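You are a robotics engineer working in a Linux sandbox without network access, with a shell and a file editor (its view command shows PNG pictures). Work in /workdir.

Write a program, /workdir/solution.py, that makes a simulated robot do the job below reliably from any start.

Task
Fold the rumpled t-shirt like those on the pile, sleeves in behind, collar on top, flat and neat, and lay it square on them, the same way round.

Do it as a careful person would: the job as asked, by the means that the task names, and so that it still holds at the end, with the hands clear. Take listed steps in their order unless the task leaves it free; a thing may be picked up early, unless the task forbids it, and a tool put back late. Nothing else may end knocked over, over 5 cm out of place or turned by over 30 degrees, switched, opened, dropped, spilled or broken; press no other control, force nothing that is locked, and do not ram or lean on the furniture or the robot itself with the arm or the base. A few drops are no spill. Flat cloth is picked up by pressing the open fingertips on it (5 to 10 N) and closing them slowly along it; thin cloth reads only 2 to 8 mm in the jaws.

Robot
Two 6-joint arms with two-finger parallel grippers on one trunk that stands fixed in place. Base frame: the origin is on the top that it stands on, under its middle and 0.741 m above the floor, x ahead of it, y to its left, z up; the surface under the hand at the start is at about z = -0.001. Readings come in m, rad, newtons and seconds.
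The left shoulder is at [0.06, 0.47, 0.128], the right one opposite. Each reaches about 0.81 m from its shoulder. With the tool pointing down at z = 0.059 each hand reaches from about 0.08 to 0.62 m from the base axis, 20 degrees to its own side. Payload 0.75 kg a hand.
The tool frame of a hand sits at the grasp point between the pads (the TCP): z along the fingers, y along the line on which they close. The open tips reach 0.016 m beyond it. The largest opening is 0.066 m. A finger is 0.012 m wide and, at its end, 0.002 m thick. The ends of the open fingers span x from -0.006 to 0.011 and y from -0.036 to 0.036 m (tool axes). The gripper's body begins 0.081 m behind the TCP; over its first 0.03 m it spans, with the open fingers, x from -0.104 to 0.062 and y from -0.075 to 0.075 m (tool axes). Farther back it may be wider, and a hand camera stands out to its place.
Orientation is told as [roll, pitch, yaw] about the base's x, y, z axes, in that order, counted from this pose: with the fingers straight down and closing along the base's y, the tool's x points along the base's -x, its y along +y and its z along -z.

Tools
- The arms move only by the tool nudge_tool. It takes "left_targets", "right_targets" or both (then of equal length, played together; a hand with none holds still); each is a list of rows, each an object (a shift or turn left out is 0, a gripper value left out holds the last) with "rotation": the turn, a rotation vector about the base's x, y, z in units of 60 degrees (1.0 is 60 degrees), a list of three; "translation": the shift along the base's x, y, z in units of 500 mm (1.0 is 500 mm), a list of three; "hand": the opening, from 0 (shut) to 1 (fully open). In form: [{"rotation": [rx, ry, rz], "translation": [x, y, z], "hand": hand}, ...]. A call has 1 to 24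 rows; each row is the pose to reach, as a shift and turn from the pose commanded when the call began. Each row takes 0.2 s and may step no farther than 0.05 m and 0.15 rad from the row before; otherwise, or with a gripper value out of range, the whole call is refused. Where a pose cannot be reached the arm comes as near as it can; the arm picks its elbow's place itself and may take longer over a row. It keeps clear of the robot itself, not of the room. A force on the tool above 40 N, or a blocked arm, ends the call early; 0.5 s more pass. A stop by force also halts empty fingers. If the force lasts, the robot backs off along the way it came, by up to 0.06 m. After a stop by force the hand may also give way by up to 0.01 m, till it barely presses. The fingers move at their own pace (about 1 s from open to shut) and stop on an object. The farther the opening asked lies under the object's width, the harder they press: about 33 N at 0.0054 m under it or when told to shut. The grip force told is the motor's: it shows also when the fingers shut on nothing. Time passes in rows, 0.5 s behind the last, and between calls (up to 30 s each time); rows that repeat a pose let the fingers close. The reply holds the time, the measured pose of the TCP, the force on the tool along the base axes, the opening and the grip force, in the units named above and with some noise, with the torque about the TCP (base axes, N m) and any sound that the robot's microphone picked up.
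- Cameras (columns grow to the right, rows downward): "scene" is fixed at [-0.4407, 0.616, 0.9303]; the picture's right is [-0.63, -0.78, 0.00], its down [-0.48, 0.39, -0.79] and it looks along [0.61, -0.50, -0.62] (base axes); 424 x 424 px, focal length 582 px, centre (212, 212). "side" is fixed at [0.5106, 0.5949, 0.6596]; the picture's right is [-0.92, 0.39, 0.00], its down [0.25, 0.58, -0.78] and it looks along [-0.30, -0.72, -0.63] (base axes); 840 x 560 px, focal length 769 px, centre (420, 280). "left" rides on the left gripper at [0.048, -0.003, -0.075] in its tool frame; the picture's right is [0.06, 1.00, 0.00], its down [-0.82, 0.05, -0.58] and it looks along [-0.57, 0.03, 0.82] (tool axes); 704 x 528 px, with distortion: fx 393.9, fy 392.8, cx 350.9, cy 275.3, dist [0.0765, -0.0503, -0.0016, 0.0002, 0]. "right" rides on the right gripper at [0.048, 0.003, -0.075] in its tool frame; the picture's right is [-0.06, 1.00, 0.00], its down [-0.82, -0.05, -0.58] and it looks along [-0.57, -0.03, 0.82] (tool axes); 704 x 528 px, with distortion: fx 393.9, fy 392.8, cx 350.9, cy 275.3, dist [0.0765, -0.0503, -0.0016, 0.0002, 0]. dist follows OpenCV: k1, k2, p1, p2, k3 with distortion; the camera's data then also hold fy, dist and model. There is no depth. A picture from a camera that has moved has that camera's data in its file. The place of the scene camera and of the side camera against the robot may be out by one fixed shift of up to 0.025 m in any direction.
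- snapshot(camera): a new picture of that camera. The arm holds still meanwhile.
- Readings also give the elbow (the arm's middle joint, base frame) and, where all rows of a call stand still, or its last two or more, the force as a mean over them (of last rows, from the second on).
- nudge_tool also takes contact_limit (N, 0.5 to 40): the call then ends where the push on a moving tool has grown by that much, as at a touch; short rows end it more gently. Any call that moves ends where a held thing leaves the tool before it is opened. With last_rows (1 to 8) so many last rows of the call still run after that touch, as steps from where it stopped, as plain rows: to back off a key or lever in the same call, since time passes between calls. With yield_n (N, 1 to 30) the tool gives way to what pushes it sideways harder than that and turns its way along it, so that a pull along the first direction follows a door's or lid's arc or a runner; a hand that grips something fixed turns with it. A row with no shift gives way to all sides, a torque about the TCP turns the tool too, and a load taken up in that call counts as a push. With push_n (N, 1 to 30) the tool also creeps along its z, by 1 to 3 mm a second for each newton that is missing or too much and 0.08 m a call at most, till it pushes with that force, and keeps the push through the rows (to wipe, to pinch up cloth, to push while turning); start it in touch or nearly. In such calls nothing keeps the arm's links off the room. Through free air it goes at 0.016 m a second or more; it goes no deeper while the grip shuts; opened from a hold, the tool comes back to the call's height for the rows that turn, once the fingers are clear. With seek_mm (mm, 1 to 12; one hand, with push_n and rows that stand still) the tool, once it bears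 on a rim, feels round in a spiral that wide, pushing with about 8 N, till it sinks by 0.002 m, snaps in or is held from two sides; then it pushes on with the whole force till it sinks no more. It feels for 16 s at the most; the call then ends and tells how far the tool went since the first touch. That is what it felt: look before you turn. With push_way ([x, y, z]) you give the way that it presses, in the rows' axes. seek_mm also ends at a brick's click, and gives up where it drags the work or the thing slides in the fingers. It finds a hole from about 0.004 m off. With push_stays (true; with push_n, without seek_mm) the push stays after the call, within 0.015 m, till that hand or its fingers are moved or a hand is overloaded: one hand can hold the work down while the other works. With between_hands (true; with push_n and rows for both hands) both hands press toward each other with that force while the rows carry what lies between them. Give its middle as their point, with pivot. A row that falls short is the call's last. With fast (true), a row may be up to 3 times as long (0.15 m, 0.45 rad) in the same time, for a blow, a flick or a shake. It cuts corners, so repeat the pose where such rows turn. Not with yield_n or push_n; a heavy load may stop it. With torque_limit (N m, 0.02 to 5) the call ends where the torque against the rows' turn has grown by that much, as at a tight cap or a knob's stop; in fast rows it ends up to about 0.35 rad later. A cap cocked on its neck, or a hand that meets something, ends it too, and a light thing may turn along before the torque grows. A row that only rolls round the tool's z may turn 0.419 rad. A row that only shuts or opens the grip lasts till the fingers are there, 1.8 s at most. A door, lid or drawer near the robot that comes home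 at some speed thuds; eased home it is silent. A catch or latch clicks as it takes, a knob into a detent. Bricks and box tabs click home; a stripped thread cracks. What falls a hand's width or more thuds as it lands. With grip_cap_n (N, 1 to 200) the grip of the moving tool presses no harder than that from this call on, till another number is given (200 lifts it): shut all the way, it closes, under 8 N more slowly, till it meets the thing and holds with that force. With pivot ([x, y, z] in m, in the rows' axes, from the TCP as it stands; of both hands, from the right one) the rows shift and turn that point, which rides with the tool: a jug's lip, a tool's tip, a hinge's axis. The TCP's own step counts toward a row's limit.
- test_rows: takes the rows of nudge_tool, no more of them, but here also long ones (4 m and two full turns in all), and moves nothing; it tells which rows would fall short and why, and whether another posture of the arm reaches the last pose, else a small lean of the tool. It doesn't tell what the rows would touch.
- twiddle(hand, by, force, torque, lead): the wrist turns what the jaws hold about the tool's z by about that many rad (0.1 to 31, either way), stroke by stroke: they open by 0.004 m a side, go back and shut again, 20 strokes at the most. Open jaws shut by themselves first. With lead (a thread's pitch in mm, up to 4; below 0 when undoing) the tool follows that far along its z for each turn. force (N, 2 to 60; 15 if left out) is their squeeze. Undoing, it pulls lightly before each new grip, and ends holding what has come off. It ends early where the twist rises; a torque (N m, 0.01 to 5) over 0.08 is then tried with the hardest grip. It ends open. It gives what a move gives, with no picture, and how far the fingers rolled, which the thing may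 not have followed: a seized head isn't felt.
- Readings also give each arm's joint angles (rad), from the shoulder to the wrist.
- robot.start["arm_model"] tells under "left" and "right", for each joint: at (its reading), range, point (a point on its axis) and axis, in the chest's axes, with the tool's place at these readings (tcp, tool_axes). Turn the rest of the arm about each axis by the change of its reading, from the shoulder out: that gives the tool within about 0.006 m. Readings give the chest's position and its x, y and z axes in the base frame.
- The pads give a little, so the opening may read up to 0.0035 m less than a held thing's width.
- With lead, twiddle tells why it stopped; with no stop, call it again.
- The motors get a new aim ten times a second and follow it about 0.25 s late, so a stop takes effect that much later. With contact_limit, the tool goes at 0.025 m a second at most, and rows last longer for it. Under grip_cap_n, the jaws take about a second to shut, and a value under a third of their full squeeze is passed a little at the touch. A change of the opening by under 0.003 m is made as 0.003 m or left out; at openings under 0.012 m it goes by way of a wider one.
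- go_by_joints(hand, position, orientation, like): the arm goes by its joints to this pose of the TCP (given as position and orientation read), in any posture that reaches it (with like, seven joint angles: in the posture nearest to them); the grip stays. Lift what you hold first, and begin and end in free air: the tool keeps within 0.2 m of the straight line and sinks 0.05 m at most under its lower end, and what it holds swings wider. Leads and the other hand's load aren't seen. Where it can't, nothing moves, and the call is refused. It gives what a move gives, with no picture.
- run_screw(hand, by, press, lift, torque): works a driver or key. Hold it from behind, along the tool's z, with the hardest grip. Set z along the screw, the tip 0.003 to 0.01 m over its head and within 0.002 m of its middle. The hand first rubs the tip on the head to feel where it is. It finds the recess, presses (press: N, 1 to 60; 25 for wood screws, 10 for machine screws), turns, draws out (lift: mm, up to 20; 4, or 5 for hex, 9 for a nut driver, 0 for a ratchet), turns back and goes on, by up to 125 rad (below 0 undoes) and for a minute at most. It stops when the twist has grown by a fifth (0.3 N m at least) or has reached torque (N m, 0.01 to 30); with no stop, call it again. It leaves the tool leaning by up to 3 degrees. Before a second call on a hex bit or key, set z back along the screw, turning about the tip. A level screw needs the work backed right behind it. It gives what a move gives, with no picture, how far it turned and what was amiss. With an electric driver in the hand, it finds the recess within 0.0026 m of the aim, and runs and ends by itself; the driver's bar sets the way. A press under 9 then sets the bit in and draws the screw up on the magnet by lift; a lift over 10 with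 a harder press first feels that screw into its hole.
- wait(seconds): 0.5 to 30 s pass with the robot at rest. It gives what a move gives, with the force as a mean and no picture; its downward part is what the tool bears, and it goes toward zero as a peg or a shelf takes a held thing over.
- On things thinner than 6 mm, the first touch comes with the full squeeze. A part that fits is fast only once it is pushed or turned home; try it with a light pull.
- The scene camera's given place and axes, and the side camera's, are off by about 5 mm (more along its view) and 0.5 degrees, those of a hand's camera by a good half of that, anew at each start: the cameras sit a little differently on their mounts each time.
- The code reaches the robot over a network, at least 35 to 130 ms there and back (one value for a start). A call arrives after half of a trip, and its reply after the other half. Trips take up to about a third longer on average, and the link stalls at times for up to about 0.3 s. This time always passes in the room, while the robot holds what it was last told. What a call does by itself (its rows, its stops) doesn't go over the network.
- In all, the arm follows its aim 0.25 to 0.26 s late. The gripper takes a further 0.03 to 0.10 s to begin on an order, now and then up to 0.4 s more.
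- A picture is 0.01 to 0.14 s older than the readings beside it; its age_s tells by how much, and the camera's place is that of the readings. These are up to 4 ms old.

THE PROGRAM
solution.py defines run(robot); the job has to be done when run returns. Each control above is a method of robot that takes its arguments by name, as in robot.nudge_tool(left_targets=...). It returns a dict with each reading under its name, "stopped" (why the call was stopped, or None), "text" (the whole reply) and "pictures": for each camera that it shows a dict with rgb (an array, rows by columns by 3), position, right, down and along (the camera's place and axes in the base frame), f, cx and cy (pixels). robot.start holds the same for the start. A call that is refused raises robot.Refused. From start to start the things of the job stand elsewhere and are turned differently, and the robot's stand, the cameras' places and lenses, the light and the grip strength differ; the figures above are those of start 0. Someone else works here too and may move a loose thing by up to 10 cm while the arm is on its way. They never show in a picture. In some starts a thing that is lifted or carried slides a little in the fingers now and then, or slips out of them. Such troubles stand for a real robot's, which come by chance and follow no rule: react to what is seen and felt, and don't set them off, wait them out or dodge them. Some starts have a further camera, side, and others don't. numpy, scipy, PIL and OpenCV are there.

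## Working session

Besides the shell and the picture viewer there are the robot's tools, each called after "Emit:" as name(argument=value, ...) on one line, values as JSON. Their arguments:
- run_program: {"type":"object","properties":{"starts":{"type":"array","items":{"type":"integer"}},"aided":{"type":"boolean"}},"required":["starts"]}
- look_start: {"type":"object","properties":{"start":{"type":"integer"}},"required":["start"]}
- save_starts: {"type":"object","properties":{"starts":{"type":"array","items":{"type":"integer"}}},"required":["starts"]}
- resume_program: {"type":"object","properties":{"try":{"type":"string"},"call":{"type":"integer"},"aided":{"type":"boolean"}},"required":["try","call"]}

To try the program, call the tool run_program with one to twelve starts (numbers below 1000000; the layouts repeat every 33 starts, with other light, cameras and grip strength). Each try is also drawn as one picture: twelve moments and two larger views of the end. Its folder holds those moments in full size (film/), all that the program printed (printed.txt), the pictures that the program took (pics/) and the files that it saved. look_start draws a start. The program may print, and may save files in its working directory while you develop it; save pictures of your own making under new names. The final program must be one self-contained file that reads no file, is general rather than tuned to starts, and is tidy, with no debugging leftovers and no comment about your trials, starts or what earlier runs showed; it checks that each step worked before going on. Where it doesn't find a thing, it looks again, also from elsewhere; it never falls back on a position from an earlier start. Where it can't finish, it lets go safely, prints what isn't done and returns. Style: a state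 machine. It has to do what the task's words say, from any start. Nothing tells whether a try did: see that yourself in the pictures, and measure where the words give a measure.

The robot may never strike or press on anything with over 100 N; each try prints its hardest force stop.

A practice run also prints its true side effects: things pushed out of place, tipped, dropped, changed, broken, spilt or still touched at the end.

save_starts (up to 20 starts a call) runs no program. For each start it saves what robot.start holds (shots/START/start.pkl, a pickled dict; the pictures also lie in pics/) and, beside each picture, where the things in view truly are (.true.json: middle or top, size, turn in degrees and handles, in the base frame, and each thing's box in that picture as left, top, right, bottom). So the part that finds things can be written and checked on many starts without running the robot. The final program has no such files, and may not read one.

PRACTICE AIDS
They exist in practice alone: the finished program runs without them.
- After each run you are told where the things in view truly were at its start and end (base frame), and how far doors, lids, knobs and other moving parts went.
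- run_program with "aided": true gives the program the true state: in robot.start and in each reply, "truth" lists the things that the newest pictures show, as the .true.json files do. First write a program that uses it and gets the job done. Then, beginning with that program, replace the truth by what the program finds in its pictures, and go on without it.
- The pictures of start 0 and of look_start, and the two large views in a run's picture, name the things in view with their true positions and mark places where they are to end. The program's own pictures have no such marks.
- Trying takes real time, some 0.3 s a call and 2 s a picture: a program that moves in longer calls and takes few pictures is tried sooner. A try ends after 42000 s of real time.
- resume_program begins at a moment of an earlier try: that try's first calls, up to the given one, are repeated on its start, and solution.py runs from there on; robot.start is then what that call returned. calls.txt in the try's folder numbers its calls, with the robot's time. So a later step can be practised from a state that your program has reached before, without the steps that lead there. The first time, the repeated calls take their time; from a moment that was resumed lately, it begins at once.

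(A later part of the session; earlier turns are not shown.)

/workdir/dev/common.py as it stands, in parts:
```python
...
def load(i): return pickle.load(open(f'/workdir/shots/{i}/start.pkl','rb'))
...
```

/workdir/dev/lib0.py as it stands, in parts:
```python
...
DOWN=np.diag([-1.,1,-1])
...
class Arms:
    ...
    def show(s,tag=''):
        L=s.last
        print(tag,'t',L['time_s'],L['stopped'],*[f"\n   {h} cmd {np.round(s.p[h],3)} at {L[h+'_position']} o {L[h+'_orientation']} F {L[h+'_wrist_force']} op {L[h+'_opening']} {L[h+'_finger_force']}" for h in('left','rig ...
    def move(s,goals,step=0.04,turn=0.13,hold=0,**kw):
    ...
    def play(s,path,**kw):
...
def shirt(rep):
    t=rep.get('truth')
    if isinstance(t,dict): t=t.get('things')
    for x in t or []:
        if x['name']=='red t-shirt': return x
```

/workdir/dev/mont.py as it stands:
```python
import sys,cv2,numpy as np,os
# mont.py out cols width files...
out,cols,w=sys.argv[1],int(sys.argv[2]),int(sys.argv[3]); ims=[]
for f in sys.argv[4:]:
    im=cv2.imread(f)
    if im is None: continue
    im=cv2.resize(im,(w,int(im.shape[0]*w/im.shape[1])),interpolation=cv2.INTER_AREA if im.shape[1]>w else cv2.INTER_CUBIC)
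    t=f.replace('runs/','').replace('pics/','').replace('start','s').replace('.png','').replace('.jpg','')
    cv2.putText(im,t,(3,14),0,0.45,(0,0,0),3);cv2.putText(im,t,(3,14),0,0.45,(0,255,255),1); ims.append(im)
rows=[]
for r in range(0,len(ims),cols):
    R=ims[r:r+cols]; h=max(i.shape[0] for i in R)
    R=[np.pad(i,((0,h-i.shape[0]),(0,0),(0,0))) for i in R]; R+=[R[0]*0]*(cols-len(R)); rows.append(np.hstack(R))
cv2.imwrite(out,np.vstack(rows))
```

View /workdir/pics/m.png

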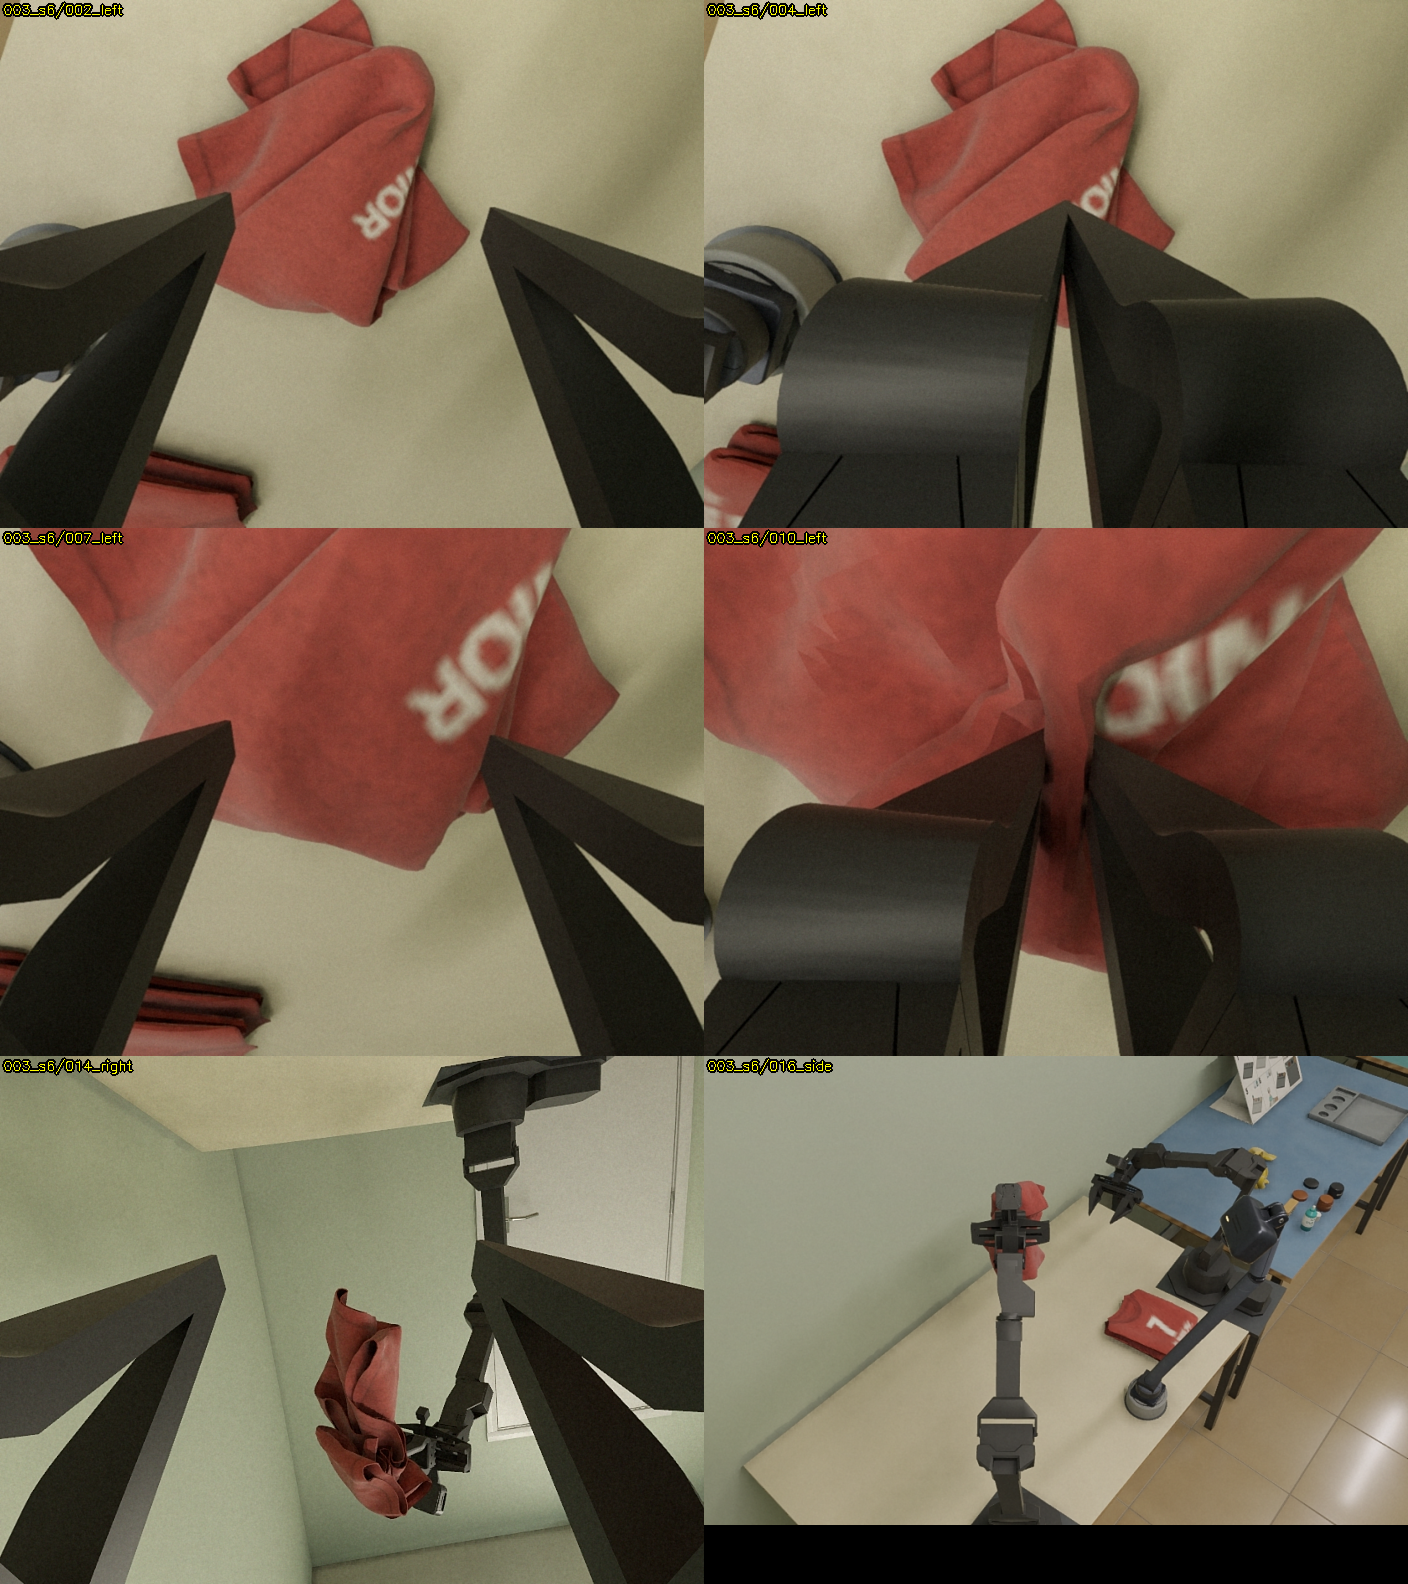

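```bash
cd /workdir
cat > dev/e2.py <<'EOF'
SH={'left':np.array([0.06,0.47,0.128]),'right':np.array([0.06,-0.47,0.128])}
def az(h,p): return np.arctan2(p[1]-SH[h][1],p[0]-SH[h][0])
def ori(h,p,lean=0,roll=0): return Rot.from_euler('z',az(h,p))*Rot.from_euler('y',-lean)*Rot.from_euler('z',roll)
def run(robot):
    A=Arms(robot); T=shirt(robot.start); t0=time.time(); print(t0)
    c=np.array(T['centre']); k=np.array(T['own_corners'][3]); zt=k[2]-0.002
    d=(c-k)[:2]; d/=np.linalg.norm(d); g=k[:2]+0.02*d
    h='left' if g[1]>0 else 'right'; o='right' if h=='left' else 'left'; s=1 if h=='left' else -1
    roll=(np.arctan2(d[1],d[0])-az(h,g)+np.pi/2)%np.pi-np.pi/2
    A.move({h:([*g,0.2],ori(h,g,0,roll),0.6)})
    A.move({h:([*g,0.06],None,0.6)}); A.show(); robot.snapshot(camera=h)
    A.move({h:([*g,zt+0.016-0.012],None,0.6)},step=0.02); A.show(); robot.snapshot(camera=h)
    A.move({h:(None,None,0)}); A.show(time.time()-t0); robot.snapshot(camera=h)
    A.move({h:([*g,0.15],None,0)}); robot.snapshot(camera=h)
    p=[0.3,0.12*s,0.68]; q=[0.3,-0.2*s,0.25]
    A.move({h:(p,ori(h,p,1.7),0),o:(q,Rot.from_euler('z',1.4*s)*Rot.from_euler('y',-1.0),1)}); A.show(time.time()-t0)
    for cam in (o,'side'): r=robot.snapshot(camera=cam)
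    print(shirt(r))
    P=np.array(p); R=A.R[h]
    A.play({h:[(P+[0,0,dz],R,0) for dz in (-0.12,-0.12,0,0,-0.12,0,-0.12,0,0)]},fast=True); A.show(time.time()-t0)
    for cam in (o,'side'): r=robot.snapshot(camera=cam)
    print(shirt(r)); print(time.time())
EOF
cat dev/lib0.py dev/e2.py > solution.py
```

```text
(no output)
```

Emit:
run_program(starts=[6,5,17,18], aided=true)

```text
start 6: the program ran to its end; ended at 18 s after 15 calls; force stops 1, the hardest at 40 N; side effects: team shirt is still touched; picture: runs/004_start6/film.png
truly, at the start (base frame, m): red t-shirt middle [0.157, 0.155, 0.021], its own corners (two of the hem, then the upper outer ends) [[0.104, 0.136, 0.002], [0.161, 0.16, 0.001], [0.184, 0.09, 0.0], [0.123, 0.273, 0.001]], the middle of its top edge [0.206, 0.186, 0.001], 22% lying open; folded red t-shirt middle [0.105, -0.216, 0.03], turned -88.0 degrees; folded red t-shirt middle [0.118, -0.207, 0.009], turned -90.0 degrees
truly, at the end (base frame, m): red t-shirt middle [0.319, 0.079, 0.559], its own corners (two of the hem, then the upper outer ends) [[0.287, 0.061, 0.581], [0.284, 0.02, 0.506], [0.351, 0.028, 0.387], [0.256, 0.078, 0.499]], the middle of its top edge [0.333, 0.1, 0.42], 12% lying open; folded red t-shirt middle [0.105, -0.216, 0.03], turned -88.0 degrees; folded red t-shirt middle [0.118, -0.207, 0.009], turned -90.0 degrees
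ight_wrist_force: [0.7, 0.6, 0.1]
right_ft_torque: [0.07, -0.12, 0.05]
right_opening: 0.0659
right_finger_force: 0.1
right_joint angles: [0.0, -0.066, 0.0, 1.735, -0.003, 1.492, -0.005]
right_elbow: [0.1, -0.4699, 0.431]
left joints allow a turn about the tool's z of: [2.967, -2.967]
chest position: [0.0, 0.0, 0.1282]
chest axes: [[1.0, 0.0, 0.0], [0.0, 1.0, 0.0001], [0.0, -0.0001, 1.0]]
stops so far: 1, the hardest at 40 N
stopped in row 3 (left hand): the force on the tool passed its limit at 40 N (the readings are from after the stop); the commanded pose is now the measured one
 t 5.9 stopped in row 3 (left hand): the force on the tool passed its limit at 40 N (the readings are from after the stop); the commanded pose is now the measured one 
   left cmd [0.132 0.247 0.022] at [0.132, 0.2474, 0.0216] o [-0.004, -0.049, -1.285] F [-0.2, 2.0, 7.6] op 0.0399 0.1 
   right cmd [ 0.394 -0.47   0.202] at [0.3942, -0.4705, 0.2018] o [-0.004, 0.019, 0.005] F [0.7, 0.6, 0.1] op 0.0659 0.1
34.885924100875854 t 8.2 None 
   left cmd [0.132 0.247 0.022] at [0.1327, 0.2488, 0.0228] o [-0.004, -0.045, -1.278] F [0.5, -1.2, 3.2] op 0.0041 24.4 
   right cmd [ 0.394 -0.47   0.202] at [0.3942, -0.4705, 0.2018] o [-0.004, 0.019, 0.005] F [-0.2, -0.5, -0.4] op 0.0659 0.0
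76.1700222492218 t 13.6 None 
   left cmd [0.3  0.12 0.68] at [0.3024, 0.1107, 0.6711] o [3.136, -1.47, 2.173] F [-4.6, 5.3, -12.1] op 0.0036 24.2 
   right cmd [ 0.3  -0.2   0.25] at [0.3017, -0.2017, 0.2537] o [0.003, -1.007, 1.391] F [1.2, -0.6, 4.6] op 0.0659 0.0
{'name': 'red t-shirt', 'centre': [0.318, 0.074, 0.559], 'corners': [[0.246, 0.021, 0.592], [0.336, -0.01, 0.473], [0.388, 0.101, 0.411], [0.293, 0.158, 0.493]], 'top_z': 0.707, 'own_corners': [[0.287, 0.059, 0.582], [0.281, 0.017, 0.506], [0.36, 0.017, 0.39], [0.25, 0.08, 0.497]], 'lies_open': 0.12, 'neck': [0.335, 0.093, 0.42]}
107.71961402893066 t 17.5 None 
   left cmd [0.3  0.12 0.68] at [0.3058, 0.1119, 0.6727] o [-3.117, -1.461, 2.142] F [-6.0, 4.6, -13.0] op 0.0035 24.0 
   right cmd [ 0.3  -0.2   0.25] at [0.3018, -0.2016, 0.2535] o [0.005, -1.009, 1.389] F [0.5, -1.2, 2.8] op 0.0659 0.0
{'name': 'red t-shirt', 'centre': [0.318, 0.078, 0.559], 'corners': [[0.252, 0.018, 0.587], [0.33, -0.003, 0.472], [0.385, 0.107, 0.411], [0.292, 0.159, 0.494]], 'top_z': 0.708, 'own_corners': [[0.288, 0.06, 0.581], [0.284, 0.019, 0.506], [0.35, 0.025, 0.387], [0.256, 0.077, 0.499]], 'lies_open': 0.11, 'neck': [0.332, 0.098, 0.42]}
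1799013156.646943

start 5: the program ran to its end; ended at 17 s after 15 calls; force stops 1, the hardest at 40 N; side effects: team shirt is still touched; picture: runs/004_start5/film.png
truly, at the start (base frame, m): red t-shirt middle [0.167, 0.139, 0.014], its own corners (two of the hem, then the upper outer ends) [[0.112, 0.137, -0.004], [0.174, 0.142, -0.006], [0.173, 0.069, -0.006], [0.173, 0.262, -0.006]], the middle of its top edge [0.223, 0.153, -0.006], 22% lying open; folded red t-shirt middle [0.17, -0.195, 0.024], turned -88.0 degrees; folded red t-shirt middle [0.182, -0.187, 0.003], turned -90.0 degrees
truly, at the end (base frame, m): red t-shirt middle [0.326, 0.078, 0.576], its own corners (two of the hem, then the upper outer ends) [[0.297, 0.042, 0.58], [0.328, -0.013, 0.507], [0.374, 0.055, 0.383], [0.253, 0.126, 0.545]], the middle of its top edge [0.321, 0.064, 0.47], 12% lying open; folded red t-shirt middle [0.17, -0.195, 0.024], turned -88.0 degrees; folded red t-shirt middle [0.182, -0.187, 0.003], turned -90.0 degrees
 0.0133
left_finger_force: 0.3
left_joint angles: [1.1, -0.047, 0.0, 2.428, 0.016, 0.71, -0.527]
left_elbow: [0.0812, 0.4289, 0.43]
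right_position: [0.3944, -0.4695, 0.2014]
right_orientation: [0.001, 0.021, 0.005]
right_wrist_force: [-1.3, 1.3, -0.5]
right_mean force: [-1.37, 0.57, -0.85]
right_ft_torque: [-0.05, -0.02, -0.06]
right_opening: 0.066
right_finger_force: 0.1
right_joint angles: [0.0, -0.065, 0.0, 1.735, 0.002, 1.492, -0.005]
right_elbow: [0.1, -0.4701, 0.4309]
left joints allow a turn about the tool's z of: [2.443, -3.491]
chest position: [-0.0001, 0.0002, 0.1281]
chest axes: [[1.0, 0.0, 0.0], [0.0, 1.0, 0.0], [0.0, 0.0, 1.0]]
stops so far: 1, the hardest at 40 N
stopped in row 1 (left hand): the force on the tool passed its limit at 40 N (the readings are from after the stop); the commanded pose is now the measured one
17.19120168685913 t 7.3 stopped in row 1 (left hand): the force on the tool passed its limit at 40 N (the readings are from after the stop); the commanded pose is now the measured one 
   left cmd [0.177 0.235 0.014] at [0.1771, 0.2354, 0.0137] o [0.016, -0.049, -1.614] F [-0.6, -0.8, 2.8] op 0.0133 0.3 
   right cmd [ 0.394 -0.47   0.201] at [0.3944, -0.4695, 0.2014] o [0.001, 0.021, 0.005] F [-1.3, 1.3, -0.5] op 0.066 0.1
66.5981559753418 t 12.8 None 
   left cmd [0.3  0.12 0.68] at [0.3071, 0.1153, 0.6728] o [3.122, -1.468, 2.196] F [-2.2, 6.2, -10.4] op 0.0034 32.9 
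   right cmd [ 0.3  -0.2   0.25] at [0.3019, -0.2027, 0.2525] o [0.01, -1.007, 1.384] F [1.5, -0.9, 3.9] op 0.066 0.0
{'name': 'red t-shirt', 'centre': [0.329, 0.081, 0.574], 'corners': [[0.25, 0.133, 0.556], [0.284, 0.012, 0.562], [0.37, 0.013, 0.529], [0.385, 0.146, 0.405]], 'top_z': 0.708, 'own_corners': [[0.301, 0.046, 0.577], [0.331, -0.01, 0.504], [0.365, 0.058, 0.381], [0.258, 0.13, 0.543]], 'lies_open': 0.12, 'neck': [0.325, 0.067, 0.467]}
103.48905944824219 t 17.0 None 
   left cmd [0.3  0.12 0.68] at [0.3032, 0.1132, 0.6757] o [-3.102, -1.461, 2.136] F [-3.4, 5.4, -11.6] op 0.0034 33.4 
   right cmd [ 0.3  -0.2   0.25] at [0.3018, -0.2026, 0.2523] o [0.012, -1.007, 1.382] F [0.6, -0.2, 4.4] op 0.066 0.1
{'name': 'red t-shirt', 'centre': [0.325, 0.079, 0.576], 'corners': [[0.245, 0.131, 0.558], [0.28, 0.012, 0.564], [0.384, 0.028, 0.468], [0.375, 0.147, 0.406]], 'top_z': 0.71, 'own_corners': [[0.297, 0.043, 0.58], [0.327, -0.011, 0.506], [0.371, 0.057, 0.382], [0.253, 0.127, 0.545]], 'lies_open': 0.12, 'neck': [0.321, 0.066, 0.469]}
1799013153.7474778

start 17: the program ran to its end; ended at 22 s after 15 calls; force stops 0; side effects: team shirt is still touched; picture: runs/004_start17/film.png
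truly, at the start (base frame, m): red t-shirt middle [0.194, -0.159, 0.021], its own corners (two of the hem, then the upper outer ends) [[0.243, -0.132, 0.002], [0.191, -0.165, 0.001], [0.157, -0.099, 0.0], [0.246, -0.27, 0.0]], the middle of its top edge [0.151, -0.197, 0.001], 22% lying open; folded red t-shirt middle [0.279, 0.204, 0.03], turned 92.0 degrees; folded red t-shirt middle [0.267, 0.196, 0.009], turned 90.0 degrees
truly, at the end (base frame, m): red t-shirt middle [0.33, -0.089, 0.418], its own corners (two of the hem, then the upper outer ends) [[0.329, -0.094, 0.339], [0.353, -0.132, 0.188], [0.301, -0.058, 0.231], [0.321, -0.102, 0.657]], the middle of its top edge [0.265, -0.109, 0.455], 14% lying open; folded red t-shirt middle [0.279, 0.204, 0.03], turned 92.0 degrees; folded red t-shirt middle [0.267, 0.196, 0.009], turned 90.0 degrees
1799013046.7382677
 t 5.3 None 
   left cmd [0.396 0.471 0.287] at [0.3957, 0.4713, 0.2866] o [-0.002, 0.021, -0.001] F [-1.9, -1.3, -1.5] op 0.066 0.0 
   right cmd [ 0.238 -0.252  0.06 ] at [0.237, -0.2538, 0.0676] o [0.005, -0.017, 2.011] F [-0.2, 2.2, 1.8] op 0.04 0.0
 t 6.7 None 
   left cmd [0.396 0.471 0.287] at [0.3957, 0.4713, 0.2866] o [-0.002, 0.021, -0.001] F [-2.1, 0.2, -1.8] op 0.066 0.0 
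   right cmd [ 0.238 -0.252  0.002] at [0.2422, -0.2478, 0.0175] o [-0.021, -0.028, 2.013] F [-4.1, -4.9, 28.8] op 0.039 0.0
51.47344470024109 t 12.5 None 
   left cmd [0.396 0.471 0.287] at [0.3957, 0.4713, 0.2866] o [-0.002, 0.021, -0.001] F [-1.2, 0.2, -1.2] op 0.066 0.1 
   right cmd [ 0.238 -0.252  0.002] at [0.2473, -0.2447, 0.0175] o [-0.043, -0.035, 2.013] F [0.3, -1.7, 24.0] op 0.004 10.4
88.03684115409851 t 18.0 None 
   left cmd [0.3  0.2  0.25] at [0.2997, 0.2016, 0.2533] o [-0.007, -1.005, -1.389] F [0.8, 0.2, 3.1] op 0.066 0.0 
   right cmd [ 0.3  -0.12  0.68] at [0.3029, -0.114, 0.6747] o [-3.119, -1.455, -2.196] F [-2.4, -5.5, -10.2] op 0.0032 8.3
{'name': 'red t-shirt', 'centre': [0.335, -0.078, 0.417], 'corners': [[0.43, -0.039, 0.264], [0.34, 0.033, 0.267], [0.265, -0.143, 0.322], [0.343, -0.176, 0.259]], 'top_z': 0.684, 'own_corners': [[0.326, -0.086, 0.337], [0.366, -0.124, 0.189], [0.305, -0.03, 0.231], [0.322, -0.098, 0.655]], 'lies_open': 0.15, 'neck': [0.269, -0.104, 0.453]}
109.06134390830994 t 22.1 None 
   left cmd [0.3  0.2  0.25] at [0.2996, 0.2013, 0.2534] o [-0.007, -1.009, -1.391] F [1.2, -0.6, 3.3] op 0.066 0.1 
   right cmd [ 0.3  -0.12  0.68] at [0.3029, -0.1183, 0.6772] o [-3.119, -1.449, -2.187] F [-4.1, -5.1, -11.9] op 0.0032 8.5
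{'name': 'red t-shirt', 'centre': [0.329, -0.09, 0.418], 'corners': [[0.417, -0.047, 0.261], [0.316, 0.011, 0.264], [0.254, -0.127, 0.403], [0.329, -0.191, 0.267]], 'top_z': 0.686, 'own_corners': [[0.33, -0.095, 0.34], [0.35, -0.133, 0.188], [0.3, -0.061, 0.231], [0.321, -0.102, 0.657]], 'lies_open': 0.14, 'neck': [0.265, -0.109, 0.455]}
1799013158.0846982

start 18: the program ran to its end; ended at 18 s after 15 calls; force stops 0; side effects: team shirt is still touched; picture: runs/004_start18/film.png
truly, at the start (base frame, m): red t-shirt middle [0.217, -0.127, 0.014], its own corners (two of the hem, then the upper outer ends) [[0.27, -0.112, -0.005], [0.212, -0.132, -0.006], [0.195, -0.061, -0.006], [0.242, -0.248, -0.006]], the middle of its top edge [0.166, -0.154, -0.006], 22% lying open; folded red t-shirt middle [0.186, 0.201, 0.024], turned 82.0 degrees; folded red t-shirt middle [0.176, 0.203, 0.003], turned 80.0 degrees
truly, at the end (base frame, m): red t-shirt middle [0.311, -0.082, 0.557], its own corners (two of the hem, then the upper outer ends) [[0.357, -0.069, 0.558], [0.371, -0.021, 0.482], [0.256, -0.042, 0.362], [0.308, -0.103, 0.661]], the middle of its top edge [0.307, -0.127, 0.431], 12% lying open; folded red t-shirt middle [0.186, 0.201, 0.024], turned 82.0 degrees; folded red t-shirt middle [0.176, 0.203, 0.003], turned 80.0 degrees
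1799013046.8961513
 t 4.8 None 
   left cmd [0.284 0.051 0.261] at [0.2845, 0.0496, 0.2608] o [0.016, 0.01, -0.005] F [3.7, -7.1, 5.3] op 0.0661 0.0 
   right cmd [ 0.238 -0.228  0.06 ] at [0.2393, -0.2307, 0.0661] o [0.014, -0.016, 1.764] F [1.5, 0.9, 3.0] op 0.04 0.1
 t 6.8 None 
   left cmd [0.284 0.051 0.261] at [0.2845, 0.0496, 0.2608] o [0.016, 0.01, -0.005] F [2.4, -7.8, 4.6] op 0.0661 0.0 
   right cmd [ 0.238 -0.228 -0.004] at [0.2422, -0.2259, 0.0135] o [-0.009, -0.035, 1.77] F [-2.0, -4.9, 34.1] op 0.0397 0.8
30.927282571792603 t 9.2 None 
   left cmd [0.284 0.051 0.261] at [0.2845, 0.0496, 0.2608] o [0.016, 0.01, -0.005] F [3.7, -8.6, 4.6] op 0.0661 0.1 
   right cmd [ 0.238 -0.228 -0.004] at [0.2414, -0.224, 0.0121] o [-0.01, -0.038, 1.775] F [-2.6, -5.3, 29.7] op 0.0029 32.9
70.41374588012695 t 14.4 None 
   left cmd [0.3  0.2  0.25] at [0.2986, 0.1999, 0.2544] o [-0.047, -0.993, -1.382] F [3.6, -3.7, 1.8] op 0.0661 0.0 
   right cmd [ 0.3  -0.12  0.68] at [0.3065, -0.1158, 0.6728] o [-3.11, -1.461, -2.197] F [-2.4, -6.5, -12.3] op 0.002 32.6
{'name': 'red t-shirt', 'centre': [0.318, -0.08, 0.554], 'corners': [[0.397, -0.022, 0.535], [0.278, 0.002, 0.44], [0.262, -0.104, 0.427], [0.372, -0.142, 0.593]], 'top_z': 0.698, 'own_corners': [[0.366, -0.067, 0.556], [0.386, -0.026, 0.482], [0.263, -0.034, 0.361], [0.313, -0.103, 0.657]], 'lies_open': 0.12, 'neck': [0.31, -0.122, 0.427]}
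103.79987168312073 t 18.2 None 
   left cmd [0.3  0.2  0.25] at [0.2984, 0.2, 0.2543] o [-0.052, -0.995, -1.379] F [3.6, -3.8, 1.8] op 0.0661 0.0 
   right cmd [ 0.3  -0.12  0.68] at [0.3013, -0.1156, 0.677] o [-3.102, -1.454, -2.197] F [-3.8, -6.1, -13.4] op 0.002 32.6
{'name': 'red t-shirt', 'centre': [0.311, -0.082, 0.557], 'corners': [[0.387, -0.026, 0.535], [0.273, -0.004, 0.441], [0.258, -0.118, 0.422], [0.366, -0.144, 0.598]], 'top_z': 0.702, 'own_corners': [[0.357, -0.069, 0.558], [0.371, -0.021, 0.482], [0.256, -0.042, 0.362], [0.308, -0.103, 0.661]], 'lies_open': 0.12, 'neck': [0.307, -0.126, 0.431]}
1799013152.6898103
```

```bash
cd /workdir; ls runs/004_start18/pics/*.png | xargs -n1 basename | tr '\n' ' '; python3 dev/mont.py pics/m.png 5 400 $(for s in 6 5 17 18; do ls runs/004_start$s/pics/*.png | grep -v 000_ | grep -v side | head -5; done)
```

```text
000_left.png 000_right.png 000_scene.png 000_side.png 003_right.png 006_right.png 008_right.png 010_right.png 013_left.png 014_side.png 016_left.png 017_side.png 
```

View /workdir/pics/m.png

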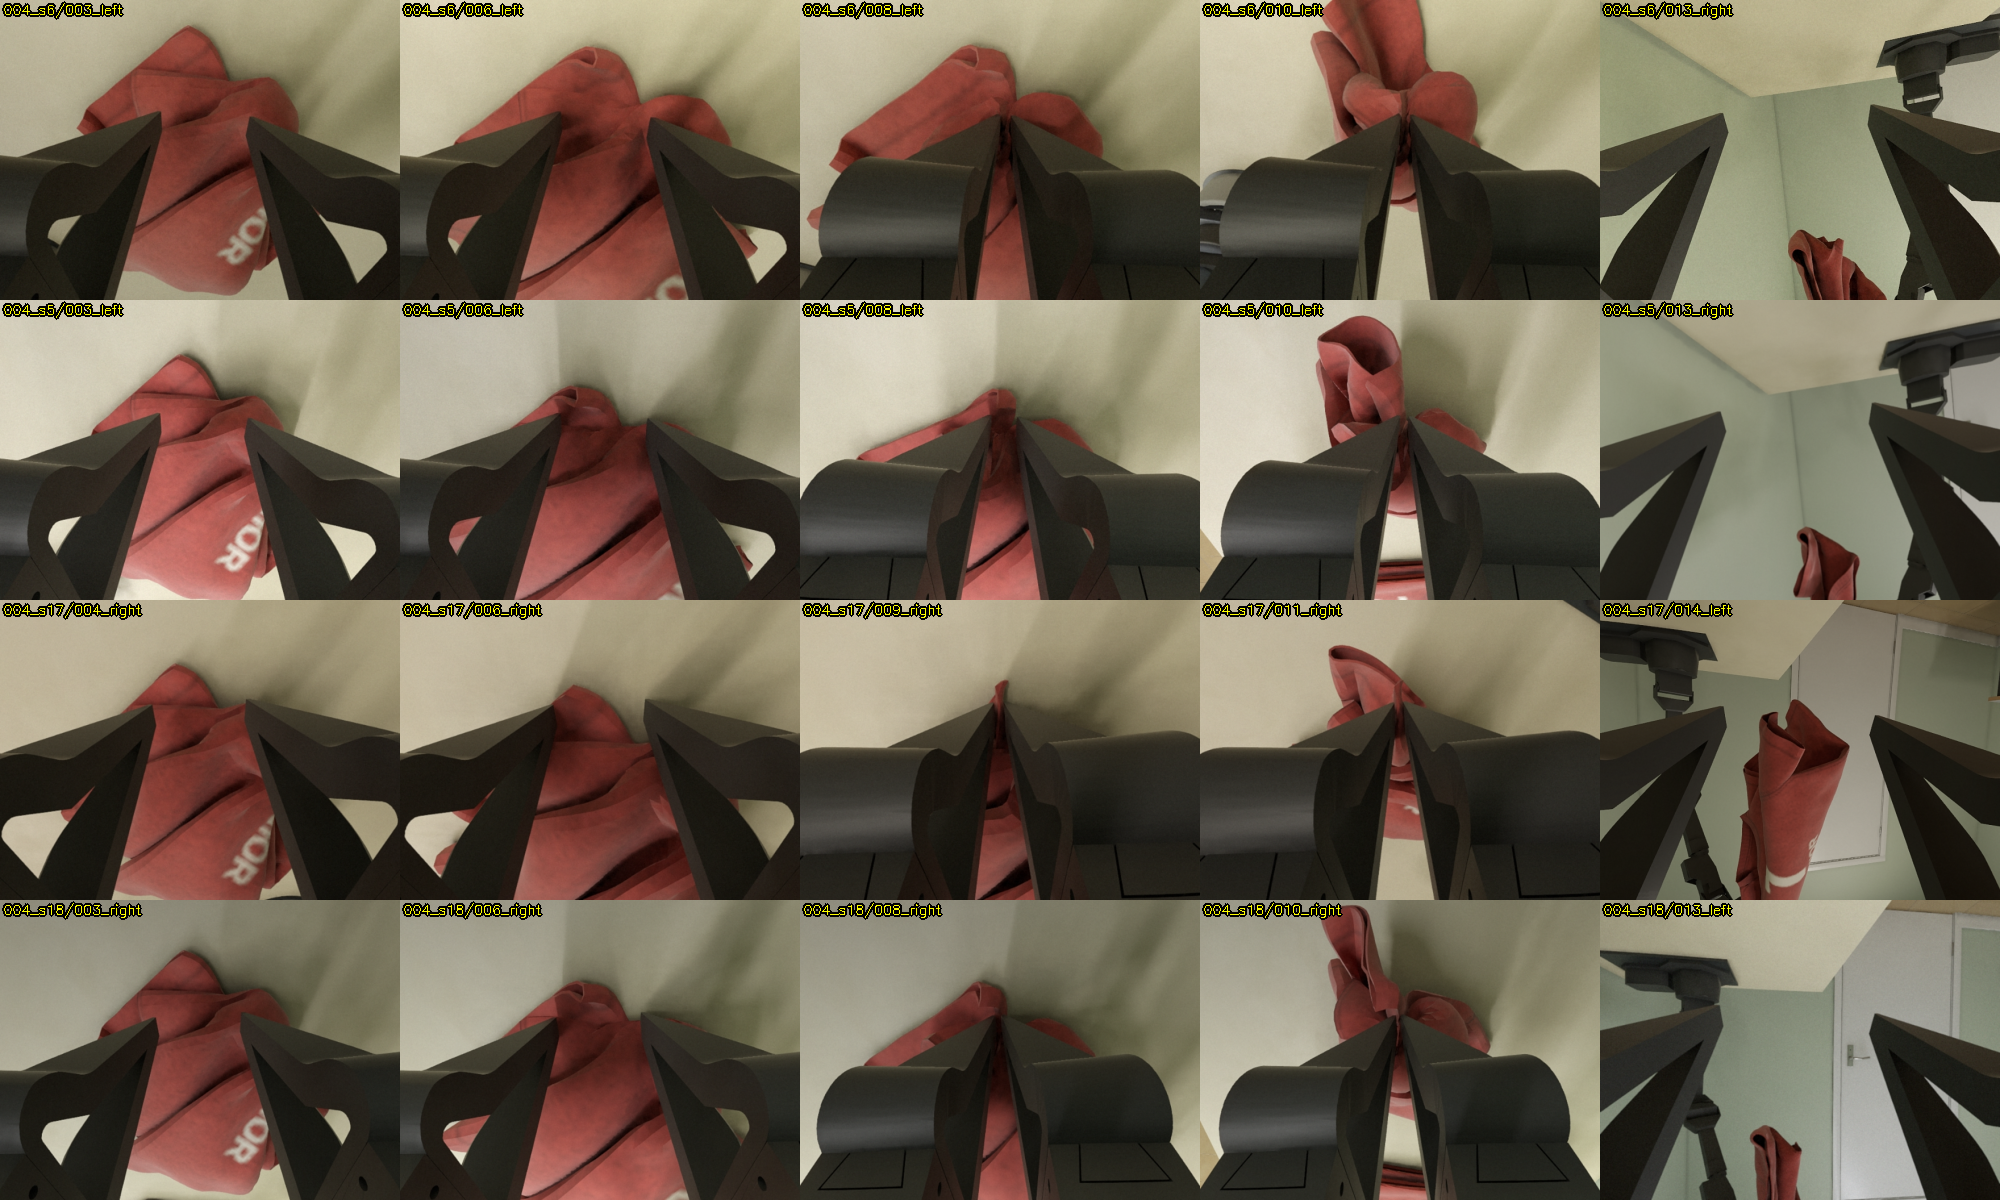

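```bash
cd /workdir
cat > dev/kin.py <<'EOF'
import numpy as np
from scipy.spatial.transform import Rotation as Rot
SIDE={'left':1,'right':-1}
SH={'left':np.array([0.06,0.47,0.128]),'right':np.array([0.06,-0.47,0.128])}
def Rz(a): c,s=np.cos(a),np.sin(a); return np.array([[c,-s,0],[s,c,0],[0,0,1.]])
def Ry(a): c,s=np.cos(a),np.sin(a); return np.array([[c,0,s],[0,1.,0],[-s,0,c]])
def Rx(a): c,s=np.cos(a),np.sin(a); return np.array([[1.,0,0],[0,c,-s],[0,s,c]])
def q6(h,q): s=-SIDE[h]; return np.array([s*q[0],q[1],q[3],s*q[4],q[5],s*q[6]])
def fk(h,q):
    W=Rz(q[0]); e=SH[h]+0.3059*(W@Ry(q[1]+0.1958))[:,2]; F=W@Ry(q[1]+q[2]); w=e+0.3*F[:,2]
    R=F@Rz(q[3])@Ry(q[4])@Rz(q[5]); return w+0.1998*R[:,2],R
LO=np.array([-2.96,-1.73,0.12,-2.96,-1.75,-2.96]); HI=np.array([2.96,1.14,3.02,2.96,2.11,2.96])
def ik(h,p,R):
    w=np.asarray(p)-0.1998*R[:,2]-SH[h]; psi=np.arctan2(w[1],w[0]); d=np.linalg.norm(w)
    if d>0.6 or d<0.1: return None
    b=np.arctan2(np.hypot(w[0],w[1]),w[2])
    a1=b-np.arccos((0.3059**2+d*d-0.09)/(2*0.3059*d)); a2=b+np.arccos((0.09+d*d-0.3059**2)/(0.6*d))
    M=(Rz(psi)@Ry(a2)).T@R
    q=np.array([psi,a1-0.1958,a2-a1+0.1958,np.arctan2(M[1,2],M[0,2]),np.arccos(np.clip(M[2,2],-1,1)),np.arctan2(M[2,1],-M[2,0])])
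    return q if (q>LO).all() and (q<HI).all() else None
EOF
cat > dev/e3.py <<'EOF'
def joint_move(A,goals):
    path={}; q0={h:ik(h,A.p[h],A.R[h].as_matrix()@DOWN) for h in goals}
    n=1
    while True:
        ok=True
        for h,q in goals.items():
            P=[fk(h,q0[h]+(q-q0[h])*i/n) for i in range(n+1)]
            for a,b in zip(P,P[1:]):
                if np.linalg.norm(a[0]-b[0])>0.047 or Rot.from_matrix(a[1].T@b[1]).magnitude()>0.145: ok=False
            path[h]=[(p,Rot.from_matrix(R@DOWN),1) for p,R in P[1:]]
        if ok: break
        n+=1
    A.play(path)
def run(robot):
    A=Arms(robot); rng=np.random.default_rng(1); out=[]
    T=[np.array(t['centre']) for t in robot.start['truth'] if 't-shirt' in t['name']]
    for k in range(16):
        goals={}
        for h in ('left','right'):
            s=SIDE[h]
            while True:
                cam=np.array([rng.uniform(0.15,0.36),s*rng.uniform(0.13,0.35),rng.uniform(0.22,0.5)])
                f=rng.uniform(0,1); tg=T[0]*f+T[1]*(1-f)
                z=tg-cam; z/=np.linalg.norm(z)
                if z[2]>-0.75: continue
                a=rng.uniform(-np.pi,np.pi); y=np.cross(z,[np.cos(a),np.sin(a),0]); y/=np.linalg.norm(y)
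                R=np.stack([np.cross(y,z),y,z],1)@Ry(0.4)
                p=cam-R@[0.048,0,-0.075]; q=ik(h,p,R)
                if q is not None and abs(q[3])<1.2 and q[4]>0.3 and p[0]<0.36 and abs(p[1])>0.13 and (p-0.2*R[:,2])[0]<0.42: break
            goals[h]=q
        joint_move(A,goals)
        for h in goals:
            pic=robot.snapshot(camera=h)['pictures'][h]; pic['h']=h; pic['q']=q6(h,A.last[h+'_joint angles']); pic['qc']=goals[h]; pic['F']=A.last[h+'_wrist_force']; out.append(pic)
    for c in ('scene','side'):
        pic=robot.start['pictures'][c]; pic['h']=c; out.append(pic)
    pickle.dump((out,robot.start['truth']),open('cal.pkl','wb'))
EOF
cat dev/lib0.py dev/kin.py dev/e3.py > solution.py; cd dev; python3 -c "
from common import *; from kin import *
s=load(0)
for h in SH:
  q=q6(h,s['arm_model'][h]['at']); p,R=fk(h,q); print(p,s[h+'_position'],R.T,s['arm_model'][h]['tool_axes'],ik(h,p,R)-q)
"
```

```text
[0.28898689 0.30404457 0.30413893] [0.289, 0.304, 0.3041] [[-0.99986886  0.00134667  0.01613819]
 [ 0.00155877  0.99991248  0.01313752]
 [-0.01611908  0.01316096 -0.99978346]] [[-0.9999, 0.0006, 0.0154], [0.0008, 0.9999, 0.0131], [-0.0153, 0.0131, -0.9998]] [ 0.00000000e+00 -2.49800181e-16  4.44089210e-16 -1.08420217e-18
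 -2.22044605e-16  0.00000000e+00]
[ 0.39463428 -0.46991674  0.20248977] [0.3948, -0.47, 0.2024] [[-9.99820485e-01 -6.47335529e-03  1.78071079e-02]
 [-6.47545755e-03  9.99979032e-01 -6.04005172e-05]
 [-1.78063435e-02 -1.75698846e-04 -9.99841439e-01]] [[-0.9998, -0.0057, 0.017], [-0.0057, 1.0, 0.0], [-0.017, -0.0001, -0.9999]] [ 5.00901404e-17  2.22044605e-16 -2.22044605e-16  9.48676901e-19
  0.00000000e+00  5.03069808e-17]
```

Emit:
run_program(starts=[6,5,17,18,9,13], aided=true)

```text
start 6: the program ran to its end; ended at 105 s after 59 calls; force stops 0; side effects: none; picture: runs/005_start6/film.png
truly, at the start (base frame, m): red t-shirt middle [0.157, 0.155, 0.021], its own corners (two of the hem, then the upper outer ends) [[0.104, 0.136, 0.002], [0.161, 0.16, 0.001], [0.184, 0.09, 0.0], [0.123, 0.273, 0.001]], the middle of its top edge [0.206, 0.186, 0.001], 22% lying open; folded red t-shirt middle [0.105, -0.216, 0.03], turned -88.0 degrees; folded red t-shirt middle [0.118, -0.207, 0.009], turned -90.0 degrees
truly, at the end (base frame, m): red t-shirt middle [0.157, 0.155, 0.021], its own corners (two of the hem, then the upper outer ends) [[0.104, 0.136, 0.002], [0.161, 0.16, 0.001], [0.184, 0.09, 0.0], [0.123, 0.273, 0.001]], the middle of its top edge [0.206, 0.186, 0.001], 22% lying open; folded red t-shirt middle [0.105, -0.216, 0.03], turned -88.0 degrees; folded red t-shirt middle [0.118, -0.207, 0.009], turned -90.0 degrees

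start 5: the program ran to its end; ended at 125 s after 60 calls; force stops 0; side effects: none; picture: runs/005_start5/film.png
truly, at the start (base frame, m): red t-shirt middle [0.167, 0.139, 0.014], its own corners (two of the hem, then the upper outer ends) [[0.112, 0.137, -0.004], [0.174, 0.142, -0.006], [0.173, 0.069, -0.006], [0.173, 0.262, -0.006]], the middle of its top edge [0.223, 0.153, -0.006], 22% lying open; folded red t-shirt middle [0.17, -0.195, 0.024], turned -88.0 degrees; folded red t-shirt middle [0.182, -0.187, 0.003], turned -90.0 degrees
truly, at the end (base frame, m): red t-shirt middle [0.167, 0.139, 0.014], its own corners (two of the hem, then the upper outer ends) [[0.112, 0.137, -0.004], [0.174, 0.142, -0.006], [0.173, 0.069, -0.006], [0.173, 0.262, -0.006]], the middle of its top edge [0.223, 0.153, -0.006], 22% lying open; folded red t-shirt middle [0.17, -0.195, 0.024], turned -88.0 degrees; folded red t-shirt middle [0.182, -0.187, 0.003], turned -90.0 degrees

start 17: the program ran to its end; ended at 101 s after 55 calls; force stops 0; side effects: none; picture: runs/005_start17/film.png
truly, at the start (base frame, m): red t-shirt middle [0.194, -0.159, 0.021], its own corners (two of the hem, then the upper outer ends) [[0.243, -0.132, 0.002], [0.191, -0.165, 0.001], [0.157, -0.099, 0.0], [0.246, -0.27, 0.0]], the middle of its top edge [0.151, -0.197, 0.001], 22% lying open; folded red t-shirt middle [0.279, 0.204, 0.03], turned 92.0 degrees; folded red t-shirt middle [0.267, 0.196, 0.009], turned 90.0 degrees
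truly, at the end (base frame, m): red t-shirt middle [0.194, -0.159, 0.021], its own corners (two of the hem, then the upper outer ends) [[0.243, -0.132, 0.002], [0.191, -0.165, 0.001], [0.157, -0.099, 0.0], [0.246, -0.27, 0.0]], the middle of its top edge [0.151, -0.197, 0.001], 22% lying open; folded red t-shirt middle [0.279, 0.204, 0.03], turned 92.0 degrees; folded red t-shirt middle [0.267, 0.196, 0.009], turned 90.0 degrees

start 18: the program ran to its end; ended at 90 s after 55 calls; force stops 0; side effects: none; picture: runs/005_start18/film.png
truly, at the start (base frame, m): red t-shirt middle [0.217, -0.127, 0.014], its own corners (two of the hem, then the upper outer ends) [[0.27, -0.112, -0.005], [0.212, -0.132, -0.006], [0.195, -0.061, -0.006], [0.242, -0.248, -0.006]], the middle of its top edge [0.166, -0.154, -0.006], 22% lying open; folded red t-shirt middle [0.186, 0.201, 0.024], turned 82.0 degrees; folded red t-shirt middle [0.176, 0.203, 0.003], turned 80.0 degrees
truly, at the end (base frame, m): red t-shirt middle [0.217, -0.127, 0.014], its own corners (two of the hem, then the upper outer ends) [[0.27, -0.112, -0.005], [0.212, -0.132, -0.006], [0.195, -0.061, -0.006], [0.242, -0.248, -0.006]], the middle of its top edge [0.166, -0.154, -0.006], 22% lying open; folded red t-shirt middle [0.186, 0.201, 0.024], turned 82.0 degrees; folded red t-shirt middle [0.176, 0.203, 0.003], turned 80.0 degrees

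start 9: the program ran to its end; ended at 101 s after 58 calls; force stops 0; side effects: none; picture: runs/005_start9/film.png
truly, at the start (base frame, m): red t-shirt middle [0.259, 0.078, 0.018], its own corners (two of the hem, then the upper outer ends) [[0.206, 0.06, 0.0], [0.263, 0.083, -0.002], [0.284, 0.012, -0.002], [0.227, 0.197, -0.002]], the middle of its top edge [0.308, 0.107, -0.002], 22% lying open; folded red t-shirt middle [0.279, -0.26, 0.028], turned -80.0 degrees; folded red t-shirt middle [0.29, -0.248, 0.007], turned -83.0 degrees
truly, at the end (base frame, m): red t-shirt middle [0.259, 0.078, 0.018], its own corners (two of the hem, then the upper outer ends) [[0.206, 0.06, 0.0], [0.263, 0.083, -0.002], [0.284, 0.012, -0.002], [0.227, 0.197, -0.002]], the middle of its top edge [0.308, 0.107, -0.002], 22% lying open; folded red t-shirt middle [0.279, -0.26, 0.028], turned -80.0 degrees; folded red t-shirt middle [0.29, -0.248, 0.007], turned -83.0 degrees

start 13: the program ran to its end; ended at 101 s after 57 calls; force stops 0; side effects: none; picture: runs/005_start13/film.png
truly, at the start (base frame, m): red t-shirt middle [0.165, -0.119, 0.019], its own corners (two of the hem, then the upper outer ends) [[0.22, -0.125, 0.0], [0.158, -0.122, -0.001], [0.168, -0.049, -0.002], [0.143, -0.24, -0.001]], the middle of its top edge [0.107, -0.125, -0.001], 22% lying open; folded red t-shirt middle [0.133, 0.17, 0.028], turned 99.0 degrees; folded red t-shirt middle [0.122, 0.16, 0.007], turned 97.0 degrees
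truly, at the end (base frame, m): red t-shirt middle [0.165, -0.119, 0.019], its own corners (two of the hem, then the upper outer ends) [[0.22, -0.125, 0.0], [0.158, -0.122, -0.001], [0.168, -0.049, -0.002], [0.143, -0.24, -0.001]], the middle of its top edge [0.107, -0.125, -0.001], 22% lying open; folded red t-shirt middle [0.133, 0.17, 0.028], turned 99.0 degrees; folded red t-shirt middle [0.122, 0.16, 0.007], turned 97.0 degrees
```

```bash
cd /workdir; python3 dev/mont.py pics/m.png 3 600 $(ls runs/005_start9/pics/*.png | grep -v 000_ | head -6)
```

```text
(no output)
```

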